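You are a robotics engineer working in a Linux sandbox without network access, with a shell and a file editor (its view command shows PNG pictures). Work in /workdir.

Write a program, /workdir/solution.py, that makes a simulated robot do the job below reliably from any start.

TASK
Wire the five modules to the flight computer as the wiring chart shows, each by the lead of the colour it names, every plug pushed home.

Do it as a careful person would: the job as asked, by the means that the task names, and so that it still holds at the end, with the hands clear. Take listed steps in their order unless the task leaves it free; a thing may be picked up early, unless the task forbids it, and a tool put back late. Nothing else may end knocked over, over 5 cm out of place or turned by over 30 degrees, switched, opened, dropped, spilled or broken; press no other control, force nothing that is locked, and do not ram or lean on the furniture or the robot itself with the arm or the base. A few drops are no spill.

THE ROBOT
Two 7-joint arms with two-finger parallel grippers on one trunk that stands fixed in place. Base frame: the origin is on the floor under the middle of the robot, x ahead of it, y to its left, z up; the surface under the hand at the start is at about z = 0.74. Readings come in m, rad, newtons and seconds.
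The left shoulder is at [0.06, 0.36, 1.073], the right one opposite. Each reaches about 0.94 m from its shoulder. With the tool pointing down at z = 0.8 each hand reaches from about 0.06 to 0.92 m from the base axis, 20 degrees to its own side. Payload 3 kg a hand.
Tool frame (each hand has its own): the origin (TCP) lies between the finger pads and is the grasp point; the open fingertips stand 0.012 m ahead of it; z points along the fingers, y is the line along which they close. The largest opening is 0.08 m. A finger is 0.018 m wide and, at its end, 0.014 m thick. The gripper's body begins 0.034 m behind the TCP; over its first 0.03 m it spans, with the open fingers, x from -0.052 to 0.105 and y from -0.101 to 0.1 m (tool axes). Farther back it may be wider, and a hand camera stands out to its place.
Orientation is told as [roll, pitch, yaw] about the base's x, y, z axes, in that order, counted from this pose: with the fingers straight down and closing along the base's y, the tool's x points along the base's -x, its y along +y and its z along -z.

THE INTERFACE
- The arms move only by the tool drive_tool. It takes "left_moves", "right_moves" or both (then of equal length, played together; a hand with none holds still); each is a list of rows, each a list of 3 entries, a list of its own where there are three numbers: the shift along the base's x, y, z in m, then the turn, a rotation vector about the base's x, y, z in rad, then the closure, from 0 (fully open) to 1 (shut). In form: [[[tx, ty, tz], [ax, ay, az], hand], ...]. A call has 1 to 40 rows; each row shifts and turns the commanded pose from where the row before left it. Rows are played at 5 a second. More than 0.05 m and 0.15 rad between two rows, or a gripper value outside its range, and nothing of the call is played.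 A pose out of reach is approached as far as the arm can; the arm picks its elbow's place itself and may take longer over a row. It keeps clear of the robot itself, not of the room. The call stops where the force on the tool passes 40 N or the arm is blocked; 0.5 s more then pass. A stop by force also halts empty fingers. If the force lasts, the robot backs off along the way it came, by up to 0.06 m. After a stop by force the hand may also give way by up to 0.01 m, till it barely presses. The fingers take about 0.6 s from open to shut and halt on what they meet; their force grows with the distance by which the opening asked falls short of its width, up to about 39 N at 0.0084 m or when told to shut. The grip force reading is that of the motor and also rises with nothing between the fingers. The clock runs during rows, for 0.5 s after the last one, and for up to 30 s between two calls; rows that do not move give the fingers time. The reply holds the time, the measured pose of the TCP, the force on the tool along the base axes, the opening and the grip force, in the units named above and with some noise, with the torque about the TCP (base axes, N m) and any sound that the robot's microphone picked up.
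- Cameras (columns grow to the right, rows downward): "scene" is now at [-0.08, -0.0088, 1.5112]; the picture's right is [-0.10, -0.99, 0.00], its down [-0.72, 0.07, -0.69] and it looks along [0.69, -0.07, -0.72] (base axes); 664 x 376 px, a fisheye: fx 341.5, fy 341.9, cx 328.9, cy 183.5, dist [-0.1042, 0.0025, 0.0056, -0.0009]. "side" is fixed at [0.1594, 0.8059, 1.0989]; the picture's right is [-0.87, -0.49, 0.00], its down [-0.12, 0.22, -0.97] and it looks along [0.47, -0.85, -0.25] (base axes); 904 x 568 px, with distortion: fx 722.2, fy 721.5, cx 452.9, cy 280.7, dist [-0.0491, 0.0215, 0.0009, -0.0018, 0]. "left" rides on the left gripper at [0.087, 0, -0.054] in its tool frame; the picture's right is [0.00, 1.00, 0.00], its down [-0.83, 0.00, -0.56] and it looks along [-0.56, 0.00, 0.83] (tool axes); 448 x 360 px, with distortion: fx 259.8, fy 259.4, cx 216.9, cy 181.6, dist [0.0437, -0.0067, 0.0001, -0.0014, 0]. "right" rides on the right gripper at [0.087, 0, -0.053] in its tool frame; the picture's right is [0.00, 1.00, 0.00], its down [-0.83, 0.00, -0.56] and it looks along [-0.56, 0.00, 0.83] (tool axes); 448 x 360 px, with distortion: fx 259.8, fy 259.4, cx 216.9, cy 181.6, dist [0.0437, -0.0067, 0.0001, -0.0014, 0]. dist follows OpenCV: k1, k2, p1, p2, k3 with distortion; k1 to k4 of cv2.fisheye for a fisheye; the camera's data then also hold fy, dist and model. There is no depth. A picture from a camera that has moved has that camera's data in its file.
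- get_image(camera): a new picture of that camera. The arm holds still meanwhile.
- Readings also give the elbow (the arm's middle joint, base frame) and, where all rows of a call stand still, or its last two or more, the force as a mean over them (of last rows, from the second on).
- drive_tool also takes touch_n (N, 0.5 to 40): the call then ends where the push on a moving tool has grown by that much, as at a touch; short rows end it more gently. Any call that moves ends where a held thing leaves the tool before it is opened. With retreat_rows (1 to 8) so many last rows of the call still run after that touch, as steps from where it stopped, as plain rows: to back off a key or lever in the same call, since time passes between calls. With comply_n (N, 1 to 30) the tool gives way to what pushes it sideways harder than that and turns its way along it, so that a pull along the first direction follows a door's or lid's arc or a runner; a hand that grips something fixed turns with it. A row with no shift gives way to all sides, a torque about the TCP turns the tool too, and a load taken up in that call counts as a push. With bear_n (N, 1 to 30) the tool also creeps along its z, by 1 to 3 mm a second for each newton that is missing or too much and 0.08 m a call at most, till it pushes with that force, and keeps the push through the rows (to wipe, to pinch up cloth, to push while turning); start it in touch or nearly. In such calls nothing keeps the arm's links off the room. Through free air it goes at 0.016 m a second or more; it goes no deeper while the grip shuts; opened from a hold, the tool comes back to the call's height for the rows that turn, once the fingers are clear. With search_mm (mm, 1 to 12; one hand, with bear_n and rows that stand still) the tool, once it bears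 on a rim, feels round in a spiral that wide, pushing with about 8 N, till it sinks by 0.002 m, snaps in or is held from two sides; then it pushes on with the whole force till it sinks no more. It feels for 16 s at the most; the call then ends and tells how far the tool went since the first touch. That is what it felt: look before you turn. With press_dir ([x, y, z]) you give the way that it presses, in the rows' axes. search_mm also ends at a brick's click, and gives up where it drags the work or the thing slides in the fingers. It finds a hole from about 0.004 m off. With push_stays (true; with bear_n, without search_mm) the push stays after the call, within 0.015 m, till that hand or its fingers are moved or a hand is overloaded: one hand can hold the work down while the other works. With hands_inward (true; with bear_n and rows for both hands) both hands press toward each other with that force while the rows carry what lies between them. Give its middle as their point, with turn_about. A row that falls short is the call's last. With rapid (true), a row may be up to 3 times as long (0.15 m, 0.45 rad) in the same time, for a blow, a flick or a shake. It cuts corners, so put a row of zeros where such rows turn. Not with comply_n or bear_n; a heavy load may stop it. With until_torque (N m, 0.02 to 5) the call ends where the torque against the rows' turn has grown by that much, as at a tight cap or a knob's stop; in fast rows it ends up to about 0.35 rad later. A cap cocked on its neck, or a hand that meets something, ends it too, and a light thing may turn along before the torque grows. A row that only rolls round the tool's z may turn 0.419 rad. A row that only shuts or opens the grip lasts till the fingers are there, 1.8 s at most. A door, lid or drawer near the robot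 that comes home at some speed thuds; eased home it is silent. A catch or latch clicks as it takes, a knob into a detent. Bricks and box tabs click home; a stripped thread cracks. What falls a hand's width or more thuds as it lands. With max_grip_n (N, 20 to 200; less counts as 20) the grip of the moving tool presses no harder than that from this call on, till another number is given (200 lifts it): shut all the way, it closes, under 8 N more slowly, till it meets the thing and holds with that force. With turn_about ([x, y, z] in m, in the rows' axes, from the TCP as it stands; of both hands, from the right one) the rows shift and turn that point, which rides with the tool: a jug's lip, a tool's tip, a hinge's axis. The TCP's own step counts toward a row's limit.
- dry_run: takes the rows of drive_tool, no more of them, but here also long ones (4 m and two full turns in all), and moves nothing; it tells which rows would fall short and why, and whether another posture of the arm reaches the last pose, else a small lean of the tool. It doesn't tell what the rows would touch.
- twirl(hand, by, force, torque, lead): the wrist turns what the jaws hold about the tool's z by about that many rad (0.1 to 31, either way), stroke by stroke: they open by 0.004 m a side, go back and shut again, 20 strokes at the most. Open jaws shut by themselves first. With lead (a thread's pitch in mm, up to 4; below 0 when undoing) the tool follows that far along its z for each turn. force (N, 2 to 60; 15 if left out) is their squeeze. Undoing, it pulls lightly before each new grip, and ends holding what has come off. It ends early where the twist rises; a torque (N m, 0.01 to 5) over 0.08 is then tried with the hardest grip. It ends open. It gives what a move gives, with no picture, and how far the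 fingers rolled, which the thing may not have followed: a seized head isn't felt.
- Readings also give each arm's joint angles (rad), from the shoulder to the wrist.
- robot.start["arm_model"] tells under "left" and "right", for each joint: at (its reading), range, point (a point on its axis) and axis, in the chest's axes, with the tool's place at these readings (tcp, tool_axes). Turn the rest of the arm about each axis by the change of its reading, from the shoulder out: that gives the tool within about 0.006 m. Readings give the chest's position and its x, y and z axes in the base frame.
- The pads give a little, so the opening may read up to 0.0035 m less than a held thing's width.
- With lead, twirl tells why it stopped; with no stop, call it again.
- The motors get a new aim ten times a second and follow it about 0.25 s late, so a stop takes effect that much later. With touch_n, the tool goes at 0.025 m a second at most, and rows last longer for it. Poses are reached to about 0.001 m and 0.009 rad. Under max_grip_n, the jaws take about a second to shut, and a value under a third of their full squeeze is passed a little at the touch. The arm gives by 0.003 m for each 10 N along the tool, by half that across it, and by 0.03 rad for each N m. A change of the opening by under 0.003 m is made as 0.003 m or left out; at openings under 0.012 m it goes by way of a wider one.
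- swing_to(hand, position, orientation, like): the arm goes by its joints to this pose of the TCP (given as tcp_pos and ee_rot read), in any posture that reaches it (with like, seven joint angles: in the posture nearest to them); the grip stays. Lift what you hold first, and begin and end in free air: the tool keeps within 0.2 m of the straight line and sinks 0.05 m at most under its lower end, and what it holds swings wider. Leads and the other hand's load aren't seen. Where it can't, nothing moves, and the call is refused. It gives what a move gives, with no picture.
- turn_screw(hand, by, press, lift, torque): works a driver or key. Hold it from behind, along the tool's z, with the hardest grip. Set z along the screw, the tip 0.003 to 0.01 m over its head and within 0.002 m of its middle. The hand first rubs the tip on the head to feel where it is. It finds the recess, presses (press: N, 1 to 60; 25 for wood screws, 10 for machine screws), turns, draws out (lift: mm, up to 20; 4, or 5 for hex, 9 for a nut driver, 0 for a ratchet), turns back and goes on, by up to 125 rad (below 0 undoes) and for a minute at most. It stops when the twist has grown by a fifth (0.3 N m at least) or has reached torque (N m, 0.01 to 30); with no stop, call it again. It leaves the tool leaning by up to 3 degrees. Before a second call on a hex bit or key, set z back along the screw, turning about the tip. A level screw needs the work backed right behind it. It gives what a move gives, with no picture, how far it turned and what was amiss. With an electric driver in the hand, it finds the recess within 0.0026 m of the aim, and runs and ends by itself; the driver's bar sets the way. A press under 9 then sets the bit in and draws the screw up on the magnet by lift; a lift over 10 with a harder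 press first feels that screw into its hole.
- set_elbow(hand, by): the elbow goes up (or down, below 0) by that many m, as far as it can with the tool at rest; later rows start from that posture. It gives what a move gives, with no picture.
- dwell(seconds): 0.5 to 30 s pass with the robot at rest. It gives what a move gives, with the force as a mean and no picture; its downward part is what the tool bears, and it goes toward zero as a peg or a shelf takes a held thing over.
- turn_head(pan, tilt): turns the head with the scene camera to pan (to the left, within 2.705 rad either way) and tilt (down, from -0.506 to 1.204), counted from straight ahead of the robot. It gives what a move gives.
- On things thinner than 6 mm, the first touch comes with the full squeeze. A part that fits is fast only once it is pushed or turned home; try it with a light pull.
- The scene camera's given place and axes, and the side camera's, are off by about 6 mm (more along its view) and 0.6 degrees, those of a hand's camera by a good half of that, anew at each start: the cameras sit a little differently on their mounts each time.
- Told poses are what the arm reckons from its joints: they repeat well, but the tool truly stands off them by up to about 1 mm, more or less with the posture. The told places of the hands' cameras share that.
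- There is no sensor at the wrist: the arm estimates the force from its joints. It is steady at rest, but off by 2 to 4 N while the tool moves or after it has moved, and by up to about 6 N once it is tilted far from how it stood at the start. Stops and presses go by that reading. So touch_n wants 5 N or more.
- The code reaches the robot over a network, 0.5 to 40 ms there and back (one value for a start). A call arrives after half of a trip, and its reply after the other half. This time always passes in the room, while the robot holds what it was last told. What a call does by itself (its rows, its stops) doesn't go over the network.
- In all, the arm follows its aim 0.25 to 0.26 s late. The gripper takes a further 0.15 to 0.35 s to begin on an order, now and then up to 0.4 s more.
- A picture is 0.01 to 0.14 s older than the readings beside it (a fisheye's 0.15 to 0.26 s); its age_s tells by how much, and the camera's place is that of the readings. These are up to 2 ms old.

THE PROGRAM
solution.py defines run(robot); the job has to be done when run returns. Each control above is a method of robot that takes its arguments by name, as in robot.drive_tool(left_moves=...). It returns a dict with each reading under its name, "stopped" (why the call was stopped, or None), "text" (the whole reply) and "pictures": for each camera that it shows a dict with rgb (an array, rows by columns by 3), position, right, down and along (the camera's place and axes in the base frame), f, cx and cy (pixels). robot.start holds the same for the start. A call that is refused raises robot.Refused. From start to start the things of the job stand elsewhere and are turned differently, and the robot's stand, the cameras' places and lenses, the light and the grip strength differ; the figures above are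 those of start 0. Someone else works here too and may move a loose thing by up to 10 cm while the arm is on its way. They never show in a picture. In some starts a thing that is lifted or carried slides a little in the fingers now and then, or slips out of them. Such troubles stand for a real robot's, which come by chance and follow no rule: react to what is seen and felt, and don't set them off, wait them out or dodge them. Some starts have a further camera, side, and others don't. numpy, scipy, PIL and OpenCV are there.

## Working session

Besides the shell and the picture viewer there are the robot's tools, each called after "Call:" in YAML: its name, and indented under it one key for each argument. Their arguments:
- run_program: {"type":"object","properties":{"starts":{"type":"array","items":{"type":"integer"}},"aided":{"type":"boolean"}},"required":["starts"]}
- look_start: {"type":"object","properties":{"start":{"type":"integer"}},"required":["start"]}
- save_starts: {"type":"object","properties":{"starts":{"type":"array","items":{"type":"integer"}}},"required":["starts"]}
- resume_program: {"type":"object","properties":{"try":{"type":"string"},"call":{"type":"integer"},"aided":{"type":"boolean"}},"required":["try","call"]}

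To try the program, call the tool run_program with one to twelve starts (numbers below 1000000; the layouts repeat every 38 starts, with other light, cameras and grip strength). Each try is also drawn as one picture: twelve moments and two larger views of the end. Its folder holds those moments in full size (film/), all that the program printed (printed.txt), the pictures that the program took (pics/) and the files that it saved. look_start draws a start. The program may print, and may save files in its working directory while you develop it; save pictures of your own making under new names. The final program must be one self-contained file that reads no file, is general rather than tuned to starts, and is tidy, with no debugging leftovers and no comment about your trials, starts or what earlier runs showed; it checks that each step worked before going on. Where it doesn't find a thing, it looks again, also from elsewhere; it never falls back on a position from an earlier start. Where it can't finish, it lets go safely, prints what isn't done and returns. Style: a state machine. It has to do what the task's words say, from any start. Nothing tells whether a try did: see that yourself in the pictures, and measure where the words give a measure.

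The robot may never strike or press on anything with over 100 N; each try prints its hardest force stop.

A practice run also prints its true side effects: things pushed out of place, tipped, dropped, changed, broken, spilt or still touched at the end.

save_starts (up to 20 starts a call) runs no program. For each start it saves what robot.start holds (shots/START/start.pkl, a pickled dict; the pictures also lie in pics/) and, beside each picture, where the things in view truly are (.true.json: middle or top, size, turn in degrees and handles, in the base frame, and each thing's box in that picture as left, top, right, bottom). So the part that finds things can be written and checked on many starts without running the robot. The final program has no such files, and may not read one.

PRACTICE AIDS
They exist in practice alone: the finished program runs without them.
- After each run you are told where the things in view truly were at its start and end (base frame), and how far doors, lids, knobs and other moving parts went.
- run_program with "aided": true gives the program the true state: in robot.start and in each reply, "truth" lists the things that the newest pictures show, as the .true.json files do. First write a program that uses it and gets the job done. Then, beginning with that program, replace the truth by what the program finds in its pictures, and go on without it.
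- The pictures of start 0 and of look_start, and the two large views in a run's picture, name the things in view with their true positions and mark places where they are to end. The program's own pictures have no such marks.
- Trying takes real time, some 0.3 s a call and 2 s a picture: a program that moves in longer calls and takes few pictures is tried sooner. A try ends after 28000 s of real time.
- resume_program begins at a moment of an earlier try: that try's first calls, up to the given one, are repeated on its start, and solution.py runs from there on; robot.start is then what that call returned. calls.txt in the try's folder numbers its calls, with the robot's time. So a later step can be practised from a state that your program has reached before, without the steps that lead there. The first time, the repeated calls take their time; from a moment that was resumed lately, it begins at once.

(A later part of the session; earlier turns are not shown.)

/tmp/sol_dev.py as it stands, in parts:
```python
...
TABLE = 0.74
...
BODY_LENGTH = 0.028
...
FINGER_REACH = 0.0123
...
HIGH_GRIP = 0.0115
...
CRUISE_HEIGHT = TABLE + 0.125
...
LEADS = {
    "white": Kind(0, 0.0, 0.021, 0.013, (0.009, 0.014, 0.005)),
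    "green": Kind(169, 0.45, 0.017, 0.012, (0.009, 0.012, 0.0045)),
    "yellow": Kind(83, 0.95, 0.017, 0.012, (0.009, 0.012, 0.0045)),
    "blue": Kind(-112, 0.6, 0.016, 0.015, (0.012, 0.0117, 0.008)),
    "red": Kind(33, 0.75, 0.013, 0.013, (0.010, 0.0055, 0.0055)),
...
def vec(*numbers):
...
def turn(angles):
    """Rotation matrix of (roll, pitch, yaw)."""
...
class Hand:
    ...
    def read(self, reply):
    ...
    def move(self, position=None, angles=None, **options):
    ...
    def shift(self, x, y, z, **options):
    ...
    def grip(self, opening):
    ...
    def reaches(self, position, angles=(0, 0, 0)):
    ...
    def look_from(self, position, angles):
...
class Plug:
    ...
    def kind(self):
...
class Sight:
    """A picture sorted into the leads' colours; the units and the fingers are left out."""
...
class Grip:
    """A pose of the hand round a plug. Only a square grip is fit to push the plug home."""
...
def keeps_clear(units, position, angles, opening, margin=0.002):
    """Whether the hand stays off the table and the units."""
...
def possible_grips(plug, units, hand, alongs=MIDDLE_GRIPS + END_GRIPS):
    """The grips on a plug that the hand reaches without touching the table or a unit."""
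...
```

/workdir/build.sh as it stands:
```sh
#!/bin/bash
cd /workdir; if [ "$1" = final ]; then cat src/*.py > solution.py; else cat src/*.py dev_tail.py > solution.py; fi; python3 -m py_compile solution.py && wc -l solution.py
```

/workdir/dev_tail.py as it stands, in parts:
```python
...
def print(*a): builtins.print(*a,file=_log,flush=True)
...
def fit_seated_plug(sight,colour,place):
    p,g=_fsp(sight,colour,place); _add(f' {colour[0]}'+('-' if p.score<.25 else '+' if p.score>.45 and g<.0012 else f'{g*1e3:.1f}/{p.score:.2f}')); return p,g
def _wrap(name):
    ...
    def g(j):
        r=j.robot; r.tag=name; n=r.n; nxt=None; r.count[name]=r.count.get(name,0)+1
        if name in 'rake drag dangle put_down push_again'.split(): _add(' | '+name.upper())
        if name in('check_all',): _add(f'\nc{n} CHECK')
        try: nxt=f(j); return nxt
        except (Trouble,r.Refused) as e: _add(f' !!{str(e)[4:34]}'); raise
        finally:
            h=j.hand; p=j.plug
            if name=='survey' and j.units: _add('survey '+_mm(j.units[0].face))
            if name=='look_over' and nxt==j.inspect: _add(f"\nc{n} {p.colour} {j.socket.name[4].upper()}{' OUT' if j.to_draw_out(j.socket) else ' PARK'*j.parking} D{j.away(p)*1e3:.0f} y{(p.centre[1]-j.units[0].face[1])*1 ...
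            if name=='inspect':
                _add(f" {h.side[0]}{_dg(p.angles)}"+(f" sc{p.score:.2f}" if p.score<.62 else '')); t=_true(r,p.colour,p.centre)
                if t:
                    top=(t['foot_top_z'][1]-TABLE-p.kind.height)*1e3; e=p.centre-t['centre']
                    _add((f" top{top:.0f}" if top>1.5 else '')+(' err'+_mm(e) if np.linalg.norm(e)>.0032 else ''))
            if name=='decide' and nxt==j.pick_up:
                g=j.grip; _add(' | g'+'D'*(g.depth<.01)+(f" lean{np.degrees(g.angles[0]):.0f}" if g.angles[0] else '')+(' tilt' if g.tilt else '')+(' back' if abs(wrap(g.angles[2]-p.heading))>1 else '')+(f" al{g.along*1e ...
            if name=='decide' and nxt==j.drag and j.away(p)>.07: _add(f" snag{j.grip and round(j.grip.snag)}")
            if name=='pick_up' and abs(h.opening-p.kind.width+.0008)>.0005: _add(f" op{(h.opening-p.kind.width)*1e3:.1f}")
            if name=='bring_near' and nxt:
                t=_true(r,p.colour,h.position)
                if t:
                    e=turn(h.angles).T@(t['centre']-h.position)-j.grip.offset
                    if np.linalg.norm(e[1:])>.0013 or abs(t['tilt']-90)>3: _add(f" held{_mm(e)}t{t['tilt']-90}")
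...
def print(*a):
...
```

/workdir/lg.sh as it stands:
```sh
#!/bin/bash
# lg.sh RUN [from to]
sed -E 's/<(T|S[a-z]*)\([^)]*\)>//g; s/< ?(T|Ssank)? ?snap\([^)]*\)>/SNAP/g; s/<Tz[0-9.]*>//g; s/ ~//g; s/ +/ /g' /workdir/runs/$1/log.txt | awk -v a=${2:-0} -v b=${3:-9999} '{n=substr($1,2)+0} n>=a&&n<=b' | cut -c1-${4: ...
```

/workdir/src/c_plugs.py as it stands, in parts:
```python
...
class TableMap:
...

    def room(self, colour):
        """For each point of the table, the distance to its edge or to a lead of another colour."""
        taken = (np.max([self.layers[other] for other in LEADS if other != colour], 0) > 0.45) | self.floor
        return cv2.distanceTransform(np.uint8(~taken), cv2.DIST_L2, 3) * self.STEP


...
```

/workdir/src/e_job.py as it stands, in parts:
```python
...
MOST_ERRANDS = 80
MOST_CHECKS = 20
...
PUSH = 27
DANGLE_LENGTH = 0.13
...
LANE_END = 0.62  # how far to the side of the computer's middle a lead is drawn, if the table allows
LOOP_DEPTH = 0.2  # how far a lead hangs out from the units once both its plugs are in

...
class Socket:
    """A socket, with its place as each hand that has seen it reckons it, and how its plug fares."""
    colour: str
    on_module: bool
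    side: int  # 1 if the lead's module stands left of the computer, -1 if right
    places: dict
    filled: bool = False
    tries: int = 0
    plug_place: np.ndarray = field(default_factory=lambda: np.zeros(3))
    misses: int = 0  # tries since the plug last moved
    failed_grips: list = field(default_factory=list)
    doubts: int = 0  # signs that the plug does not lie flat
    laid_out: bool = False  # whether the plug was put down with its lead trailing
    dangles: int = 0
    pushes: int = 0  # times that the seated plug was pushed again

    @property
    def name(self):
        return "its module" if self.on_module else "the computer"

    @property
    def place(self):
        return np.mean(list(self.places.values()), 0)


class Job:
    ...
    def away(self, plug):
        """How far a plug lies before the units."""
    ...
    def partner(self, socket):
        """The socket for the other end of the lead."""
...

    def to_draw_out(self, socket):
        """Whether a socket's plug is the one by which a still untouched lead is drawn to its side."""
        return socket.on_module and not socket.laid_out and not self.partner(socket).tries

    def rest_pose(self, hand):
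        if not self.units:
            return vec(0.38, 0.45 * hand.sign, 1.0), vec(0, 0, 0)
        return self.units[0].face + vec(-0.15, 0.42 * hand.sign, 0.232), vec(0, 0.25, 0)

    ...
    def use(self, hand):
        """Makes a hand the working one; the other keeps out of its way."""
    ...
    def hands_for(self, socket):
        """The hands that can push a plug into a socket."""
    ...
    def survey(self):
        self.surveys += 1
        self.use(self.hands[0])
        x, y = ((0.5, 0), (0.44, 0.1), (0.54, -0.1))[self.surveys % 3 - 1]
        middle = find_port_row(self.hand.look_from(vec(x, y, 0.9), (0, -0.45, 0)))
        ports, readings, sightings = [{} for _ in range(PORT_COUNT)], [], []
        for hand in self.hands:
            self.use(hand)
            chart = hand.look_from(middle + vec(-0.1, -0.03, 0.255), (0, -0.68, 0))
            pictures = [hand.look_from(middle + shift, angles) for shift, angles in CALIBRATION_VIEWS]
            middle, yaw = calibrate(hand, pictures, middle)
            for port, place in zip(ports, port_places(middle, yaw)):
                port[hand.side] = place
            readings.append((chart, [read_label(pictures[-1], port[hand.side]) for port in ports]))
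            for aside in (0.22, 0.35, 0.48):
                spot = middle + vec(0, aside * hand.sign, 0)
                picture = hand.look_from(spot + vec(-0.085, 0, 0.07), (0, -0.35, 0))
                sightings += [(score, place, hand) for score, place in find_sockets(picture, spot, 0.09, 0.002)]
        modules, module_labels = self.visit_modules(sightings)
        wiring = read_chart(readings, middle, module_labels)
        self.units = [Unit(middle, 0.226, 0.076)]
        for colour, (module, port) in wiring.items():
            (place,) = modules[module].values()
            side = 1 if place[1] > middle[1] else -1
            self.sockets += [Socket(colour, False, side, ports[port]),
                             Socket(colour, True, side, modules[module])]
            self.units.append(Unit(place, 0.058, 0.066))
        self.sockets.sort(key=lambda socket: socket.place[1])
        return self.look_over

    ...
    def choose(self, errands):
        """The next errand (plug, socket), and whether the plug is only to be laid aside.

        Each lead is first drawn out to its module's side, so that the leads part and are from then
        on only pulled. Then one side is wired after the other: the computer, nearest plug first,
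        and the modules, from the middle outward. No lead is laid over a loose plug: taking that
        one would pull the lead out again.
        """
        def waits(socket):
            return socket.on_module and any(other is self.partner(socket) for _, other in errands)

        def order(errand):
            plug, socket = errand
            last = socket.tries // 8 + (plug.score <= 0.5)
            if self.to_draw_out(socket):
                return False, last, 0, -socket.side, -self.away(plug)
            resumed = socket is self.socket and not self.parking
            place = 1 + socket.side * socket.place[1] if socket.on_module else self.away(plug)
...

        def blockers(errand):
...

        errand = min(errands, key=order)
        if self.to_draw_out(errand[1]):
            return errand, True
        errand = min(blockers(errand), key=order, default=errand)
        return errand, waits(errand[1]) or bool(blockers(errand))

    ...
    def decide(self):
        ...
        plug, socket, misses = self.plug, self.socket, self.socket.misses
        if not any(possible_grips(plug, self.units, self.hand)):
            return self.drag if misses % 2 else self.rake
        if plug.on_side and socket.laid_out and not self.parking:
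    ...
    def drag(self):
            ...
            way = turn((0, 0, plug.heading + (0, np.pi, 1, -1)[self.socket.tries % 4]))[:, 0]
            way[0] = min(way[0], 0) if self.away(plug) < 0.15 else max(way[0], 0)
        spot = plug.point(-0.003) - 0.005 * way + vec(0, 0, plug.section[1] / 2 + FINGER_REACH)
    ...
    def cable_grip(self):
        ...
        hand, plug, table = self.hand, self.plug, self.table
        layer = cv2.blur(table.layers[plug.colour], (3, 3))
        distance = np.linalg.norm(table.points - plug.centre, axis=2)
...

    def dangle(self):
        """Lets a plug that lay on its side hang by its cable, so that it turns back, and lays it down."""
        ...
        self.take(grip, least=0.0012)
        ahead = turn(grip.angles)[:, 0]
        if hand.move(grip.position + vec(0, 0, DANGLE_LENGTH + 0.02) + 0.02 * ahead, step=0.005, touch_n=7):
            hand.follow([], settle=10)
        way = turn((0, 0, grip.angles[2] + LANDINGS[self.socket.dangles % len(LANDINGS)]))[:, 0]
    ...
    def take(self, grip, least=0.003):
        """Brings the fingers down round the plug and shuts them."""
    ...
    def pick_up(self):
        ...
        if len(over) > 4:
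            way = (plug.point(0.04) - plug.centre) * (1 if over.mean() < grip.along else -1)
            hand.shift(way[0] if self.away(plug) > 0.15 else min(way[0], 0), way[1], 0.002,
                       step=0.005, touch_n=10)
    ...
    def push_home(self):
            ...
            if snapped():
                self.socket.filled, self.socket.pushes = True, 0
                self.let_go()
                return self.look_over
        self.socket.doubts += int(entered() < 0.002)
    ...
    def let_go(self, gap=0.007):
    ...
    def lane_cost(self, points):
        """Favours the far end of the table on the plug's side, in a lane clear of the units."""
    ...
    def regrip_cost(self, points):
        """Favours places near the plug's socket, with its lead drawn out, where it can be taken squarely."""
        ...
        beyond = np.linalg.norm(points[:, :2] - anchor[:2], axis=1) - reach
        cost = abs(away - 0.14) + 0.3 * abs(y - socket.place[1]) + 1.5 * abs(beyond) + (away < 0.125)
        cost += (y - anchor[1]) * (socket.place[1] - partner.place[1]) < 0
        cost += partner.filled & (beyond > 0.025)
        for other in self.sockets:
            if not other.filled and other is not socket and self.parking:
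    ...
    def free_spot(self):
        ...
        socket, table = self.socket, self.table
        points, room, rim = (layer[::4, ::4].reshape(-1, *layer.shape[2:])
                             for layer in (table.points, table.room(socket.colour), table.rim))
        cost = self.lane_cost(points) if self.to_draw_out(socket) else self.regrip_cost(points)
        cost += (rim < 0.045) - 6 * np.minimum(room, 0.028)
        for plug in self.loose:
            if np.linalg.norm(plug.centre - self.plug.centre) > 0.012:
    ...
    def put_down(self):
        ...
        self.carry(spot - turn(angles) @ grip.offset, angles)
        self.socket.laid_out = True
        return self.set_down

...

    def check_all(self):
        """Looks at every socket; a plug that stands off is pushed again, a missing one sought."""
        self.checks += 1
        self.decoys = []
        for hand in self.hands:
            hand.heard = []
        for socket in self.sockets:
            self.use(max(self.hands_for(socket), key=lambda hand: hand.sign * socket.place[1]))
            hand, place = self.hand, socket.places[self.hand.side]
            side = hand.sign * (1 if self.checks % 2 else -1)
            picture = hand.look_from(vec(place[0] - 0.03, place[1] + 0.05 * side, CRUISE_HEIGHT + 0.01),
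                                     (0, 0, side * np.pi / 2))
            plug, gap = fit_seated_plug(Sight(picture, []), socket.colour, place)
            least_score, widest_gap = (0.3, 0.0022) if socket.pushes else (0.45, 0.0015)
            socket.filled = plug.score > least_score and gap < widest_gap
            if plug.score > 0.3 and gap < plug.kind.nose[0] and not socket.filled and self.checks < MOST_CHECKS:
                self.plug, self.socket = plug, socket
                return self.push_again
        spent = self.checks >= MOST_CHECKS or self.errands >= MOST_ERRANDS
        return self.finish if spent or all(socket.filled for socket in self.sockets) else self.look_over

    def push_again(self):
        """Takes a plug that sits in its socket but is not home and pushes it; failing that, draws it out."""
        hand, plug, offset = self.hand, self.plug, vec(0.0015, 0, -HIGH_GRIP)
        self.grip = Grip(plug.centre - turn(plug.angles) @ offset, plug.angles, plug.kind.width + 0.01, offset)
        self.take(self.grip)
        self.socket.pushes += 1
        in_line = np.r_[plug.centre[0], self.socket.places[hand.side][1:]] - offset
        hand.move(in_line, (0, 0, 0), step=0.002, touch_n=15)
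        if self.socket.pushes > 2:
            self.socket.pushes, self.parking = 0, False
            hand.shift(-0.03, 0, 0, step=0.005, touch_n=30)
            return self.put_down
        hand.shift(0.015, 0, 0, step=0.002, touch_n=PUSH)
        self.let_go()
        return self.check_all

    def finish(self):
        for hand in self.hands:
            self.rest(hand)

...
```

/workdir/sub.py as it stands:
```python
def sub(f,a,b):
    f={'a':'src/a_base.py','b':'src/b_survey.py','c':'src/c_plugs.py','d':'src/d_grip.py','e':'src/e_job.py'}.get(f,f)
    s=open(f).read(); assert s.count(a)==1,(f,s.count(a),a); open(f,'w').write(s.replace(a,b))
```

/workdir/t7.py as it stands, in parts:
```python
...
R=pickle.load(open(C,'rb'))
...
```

View /tmp/a.png

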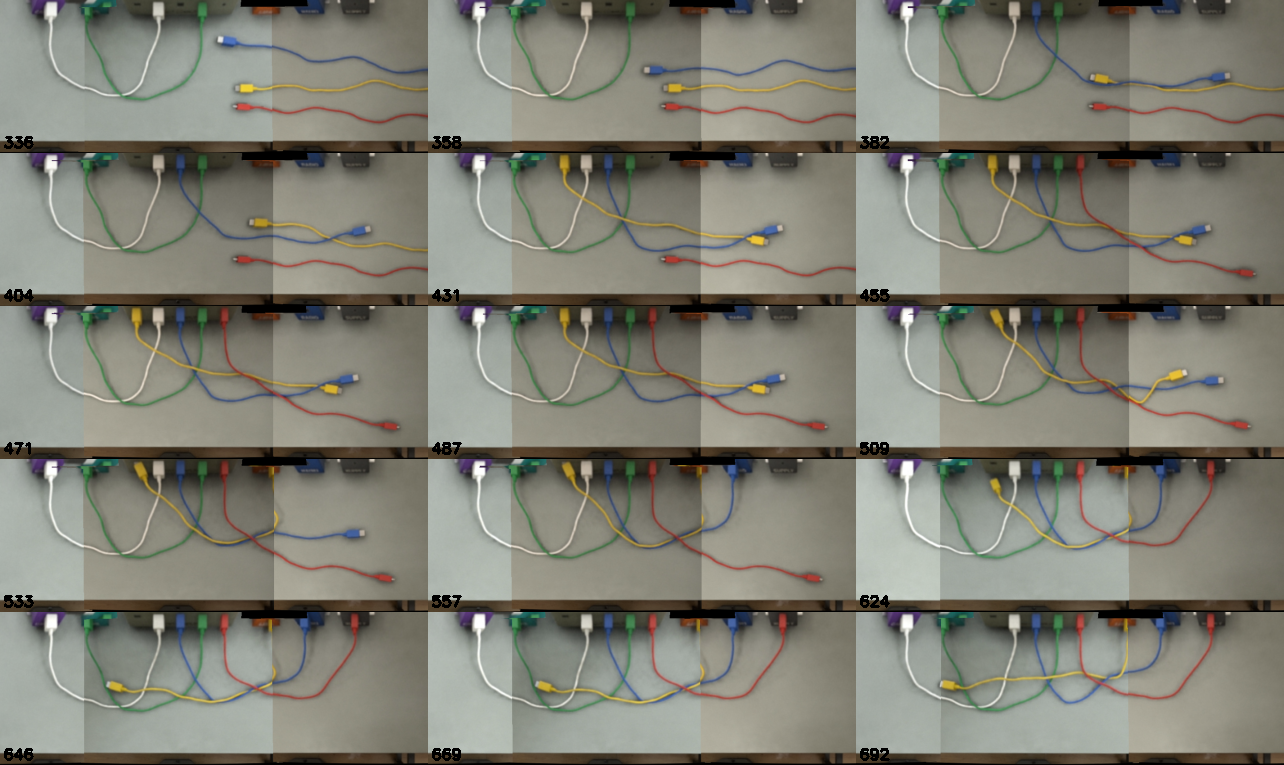

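```bash
cd /workdir && python3 - <<'E'
from sub import sub
s=open('src/e_job.py').read()
def cut(a,b,new):
    global s
    i=s.index(a); j=s.index(b,i); s=s[:i]+new+s[j:]
def rep(a,b):
    global s
    assert s.count(a)==1,a
    s=s.replace(a,b)
cut('    def to_draw_out','    def rest_pose','')
rep('''    filled: bool = False
''','''    astray: bool = False  # whether the lead has yet to be drawn to its side by this plug
    filled: bool = False
''')
rep("Socket(colour, True, side, modules[module])]","Socket(colour, True, side, modules[module], astray=True)]")
rep('''            if self.to_draw_out(socket):
                return False, last, 0, -socket.side, -self.away(plug)
''','''            if socket.astray:
                return False, last, 0, socket.side, -self.away(plug)
''')
rep('''        errand = min(errands, key=order)
        if self.to_draw_out(errand[1]):
            return errand, True
''','''        for plug, socket in errands:
            if not socket.on_module:
                overshoots = socket.side * (socket.place[1] - plug.centre[1]) > MOST_OVERSHOOT
                self.partner(socket).astray |= overshoots and self.partner(socket).tries < 6
        errand = min(errands, key=order)
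        if errand[1].astray:
            return errand, True
''')
rep("LOOP_DEPTH = 0.2 ","MOST_OVERSHOOT = 0.17  # how far past its socket a plug may lie; pushed back farther, its lead kinks\nLOOP_DEPTH = 0.2 ")
rep("        self.socket.laid_out = True\n","        self.socket.laid_out, self.socket.astray = True, False\n")
rep('''                self.socket.filled, self.socket.pushes = True, 0
''','''                self.socket.filled, self.socket.pushes = True, 0
                self.partner(self.socket).astray = False
''')
rep('''        cost = abs(away - 0.14) + 0.3 * abs(y - socket.place[1]) + 1.5 * abs(beyond) + (away < 0.125)
        cost += (y - anchor[1]) * (socket.place[1] - partner.place[1]) < 0
        cost += partner.filled & (beyond > 0.025)
''','''        cost = abs(away - 0.14) + (away < 0.125) + 0.3 * abs(y - socket.place[1])
        cost += 1.5 * np.maximum(-beyond, partner.filled * beyond) + partner.filled * (beyond > 0.025)
        cost += (y - anchor[1]) * (socket.place[1] - partner.place[1]) < 0
        if self.plug.on_side:
            behind = points + DANGLE_LENGTH * (anchor - points) / (beyond + reach)[:, None]
            cost -= 8 * np.minimum(self.table.room(socket.colour, behind), 0.028)
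''')
rep('''        points, room, rim = (layer[::4, ::4].reshape(-1, *layer.shape[2:])
                             for layer in (table.points, table.room(socket.colour), table.rim))
        cost = self.lane_cost(points) if self.to_draw_out(socket) else self.regrip_cost(points)
        cost += (rim < 0.045) - 6 * np.minimum(room, 0.028)
''','''        points = table.points[::4, ::4].reshape(-1, 3)
        cost = self.lane_cost(points) if socket.astray else self.regrip_cost(points)
        cost += (table.at(points, table.rim) < 0.045) - 6 * np.minimum(table.room(socket.colour, points), 0.028)
''')
cut('        layer = cv2.blur(table.layers[plug.colour]','    def dangle','''        points = table.points[cv2.blur(table.layers[plug.colour], (3, 3)) > 0.4]
        off = abs(np.linalg.norm(points - plug.centre, axis=1) - DANGLE_LENGTH)
        merit = (np.minimum(table.room(plug.colour, points), 0.03) - 0.2 * off - (off > 0.04)
                 + 0.02 * table.at(points, table.layers[plug.colour]) - (points[:, 0] > self.face - 0.06))
        for point in points[np.argsort(-merit)][:np.sum(merit > 0):5]:
            position, (x, y, _) = np.r_[point[:2], TABLE + FINGER_REACH + 0.0012], plug.centre - point
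            angles = vec(0, 0, np.arctan2(y, x))
            if hand.reaches(position, angles) and keeps_clear(self.units, position, angles, 0.022):
                return Grip(position, angles, 0.022, np.zeros(3))
        return None

''')
rep('''        ahead = turn(grip.angles)[:, 0]
        if hand.move(grip.position + vec(0, 0, DANGLE_LENGTH + 0.02) + 0.02 * ahead, step=0.005, touch_n=7):
''','''        lift = turn(grip.angles) @ vec(0.02, 0, np.linalg.norm(self.plug.centre - grip.position) + 0.02)
        if hand.move(grip.position + lift, step=0.005, touch_n=7):
''')
# never pull taut
rep('''    def rest_pose(self, hand):''','''    def strains(self, point):
        """Whether the chosen plug, moved to a point, would pull at the seated other end of its lead."""
        anchor, reach = self.anchor()
        return self.partner(self.socket).filled and np.linalg.norm((point - anchor)[:2]) > reach + 0.025

    def rest_pose(self, hand):''')
rep('''            way = (plug.point(0.04) - plug.centre) * (1 if over.mean() < grip.along else -1)
''','''            ahead = over.mean() < grip.along and not self.strains(plug.point(0.04))
            way = (plug.point(0.04) - plug.centre) * (1 if ahead else -1)
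''')
rep('''            way[0] = min(way[0], 0) if''','''            way *= -1 if self.strains(plug.centre + 0.045 * way) else 1
            way[0] = min(way[0], 0) if''')
rep('''        if not any(possible_grips(plug, self.units, self.hand)):
            return self.drag if''','''        if np.linalg.norm(plug.point(BODY_LENGTH / 2) - socket.place) < 0.009:
            return self.push_again
        if not any(possible_grips(plug, self.units, self.hand)):
            return self.drag if''')
cut('    def check_all','    def finish','''    def check_all(self):
        """Looks at every socket; a plug that stands off or askew is pushed again, a missing one sought."""
        self.checks += 1
        self.decoys, faults = [], []
        for hand in self.hands:
            hand.heard = []
        for socket in self.sockets:
            self.use(max(self.hands_for(socket), key=lambda hand: hand.sign * socket.place[1]))
            hand, place = self.hand, socket.places[self.hand.side]
            side = hand.sign * (1 if self.checks % 2 else -1)
            picture = hand.look_from(vec(place[0] - 0.03, place[1] + 0.05 * side, CRUISE_HEIGHT + 0.01),
                                     (0, 0, side * np.pi / 2))
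            plug, gap = fit_seated_plug(Sight(picture, []), socket.colour, place)
            fault = max(gap / 0.0018, abs(plug.heading) / 0.17) / (1.4 if socket.pushes else 1)
            socket.filled = fault < 1 and plug.score > (0.3 if socket.pushes else 0.4)
            if plug.score > 0.3 and gap < plug.kind.nose[0] and not socket.filled:
                faults.append((fault, plug, socket))
        if self.checks >= MOST_CHECKS or all(socket.filled for socket in self.sockets):
            return self.finish
        if not faults:
            return self.look_over if self.errands < MOST_ERRANDS else self.finish
        _, self.plug, self.socket = max(faults, key=lambda fault: fault[0])
        return self.push_again

    def push_again(self):
        """Takes a plug that sits in its socket but is not home and pushes it; failing that, draws it out."""
        plug, socket, offset = self.plug, self.socket, vec(0, 0, -HIGH_GRIP)
        self.use(max(self.hands_for(socket), key=lambda hand: hand.sign * socket.place[1]))
        hand, socket.pushes = self.hand, socket.pushes + 1
        in_line = np.r_[plug.centre[0], socket.places[hand.side][1:]] - offset
        self.grip = Grip(in_line, np.zeros(3), 0.034, offset)
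        if abs(plug.heading) > 0.3 or socket.pushes % 2 == 0:
            self.grip = Grip(plug.centre - offset, vec(0, 0, plug.heading), plug.kind.width + 0.006, offset)
        self.take(self.grip)
        hand.move(in_line, (0, 0, 0), step=0.002, touch_n=15)
        if socket.pushes > 2:
            socket.pushes, self.parking = 0, False
            hand.shift(-0.03, 0, 0, step=0.005, touch_n=30)
            return self.put_down
        hand.shift(0.015, 0, 0, step=0.002, touch_n=PUSH)
        self.let_go()
        return self.check_all

''')
open('src/e_job.py','w').write(s)
sub('c','''    def room(self, colour):
        """For each point of the table, the distance to its edge or to a lead of another colour."""
        taken = (np.max([self.layers[other] for other in LEADS if other != colour], 0) > 0.45) | self.floor
        return cv2.distanceTransform(np.uint8(~taken), cv2.DIST_L2, 3) * self.STEP
''','''    def at(self, points, layer):
        cells = np.rint((points - self.points[0, 0])[:, :2] / self.STEP).astype(int)
        return layer[tuple(np.clip(cells, 0, np.array(layer.shape) - 1).T)]

    def room(self, colour, points):
        """How far points lie from the table's edge and from the leads of other colours."""
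        taken = (np.max([self.layers[other] for other in LEADS if other != colour], 0) > 0.45) | self.floor
        return self.at(points, cv2.distanceTransform(np.uint8(~taken), cv2.DIST_L2, 3) * self.STEP)
''')
sub('dev_tail.py',"j.to_draw_out(j.socket)","j.socket.astray")
sub('dev_tail.py',"'+' if p.score>.45 and g<.0012 else f'{g*1e3:.1f}/{p.score:.2f}'","'+' if p.score>.42 and g<.0015 and abs(p.heading)<.14 else f'{g*1e3:.1f}/{p.score:.2f}/{np.degrees(p.heading):.0f}'")
E
cat >> t7.py <<'E'
A=np.array([(o[2],(a[6]['yaw']+180)%180-90) for a,o in zip(R,O)])
print('yaw fit vs true',[(round(a),round(b),R[i][2]) for i,(a,b) in enumerate(A) if max(abs(a),abs(b))>7]); print(sorted(np.round([o[1] for o in O],2))[:8])
E
python3 t7.py | tail -2; ./build.sh
```

```text
yaw fit vs true [(25, 25, 'green'), (0, 24, 'red'), (11, 11, 'white'), (8, 8, 'white'), (11, 10, 'white'), (7, 5, 'white'), (14, 12, 'white'), (15, 14, 'white'), (-7, -7, 'red')]
[np.float64(0.37), np.float64(0.42), np.float64(0.42), np.float64(0.44), np.float64(0.46), np.float64(0.47), np.float64(0.47), np.float64(0.48)]
1463 solution.py
```

```bash
cd /workdir && python3 - <<'E'
from sub import sub
sub('e',"- socket.place) < 0.009:","- socket.place) < 0.009 and socket.pushes < 4:")
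E
./build.sh
```

```text
1463 solution.py
```

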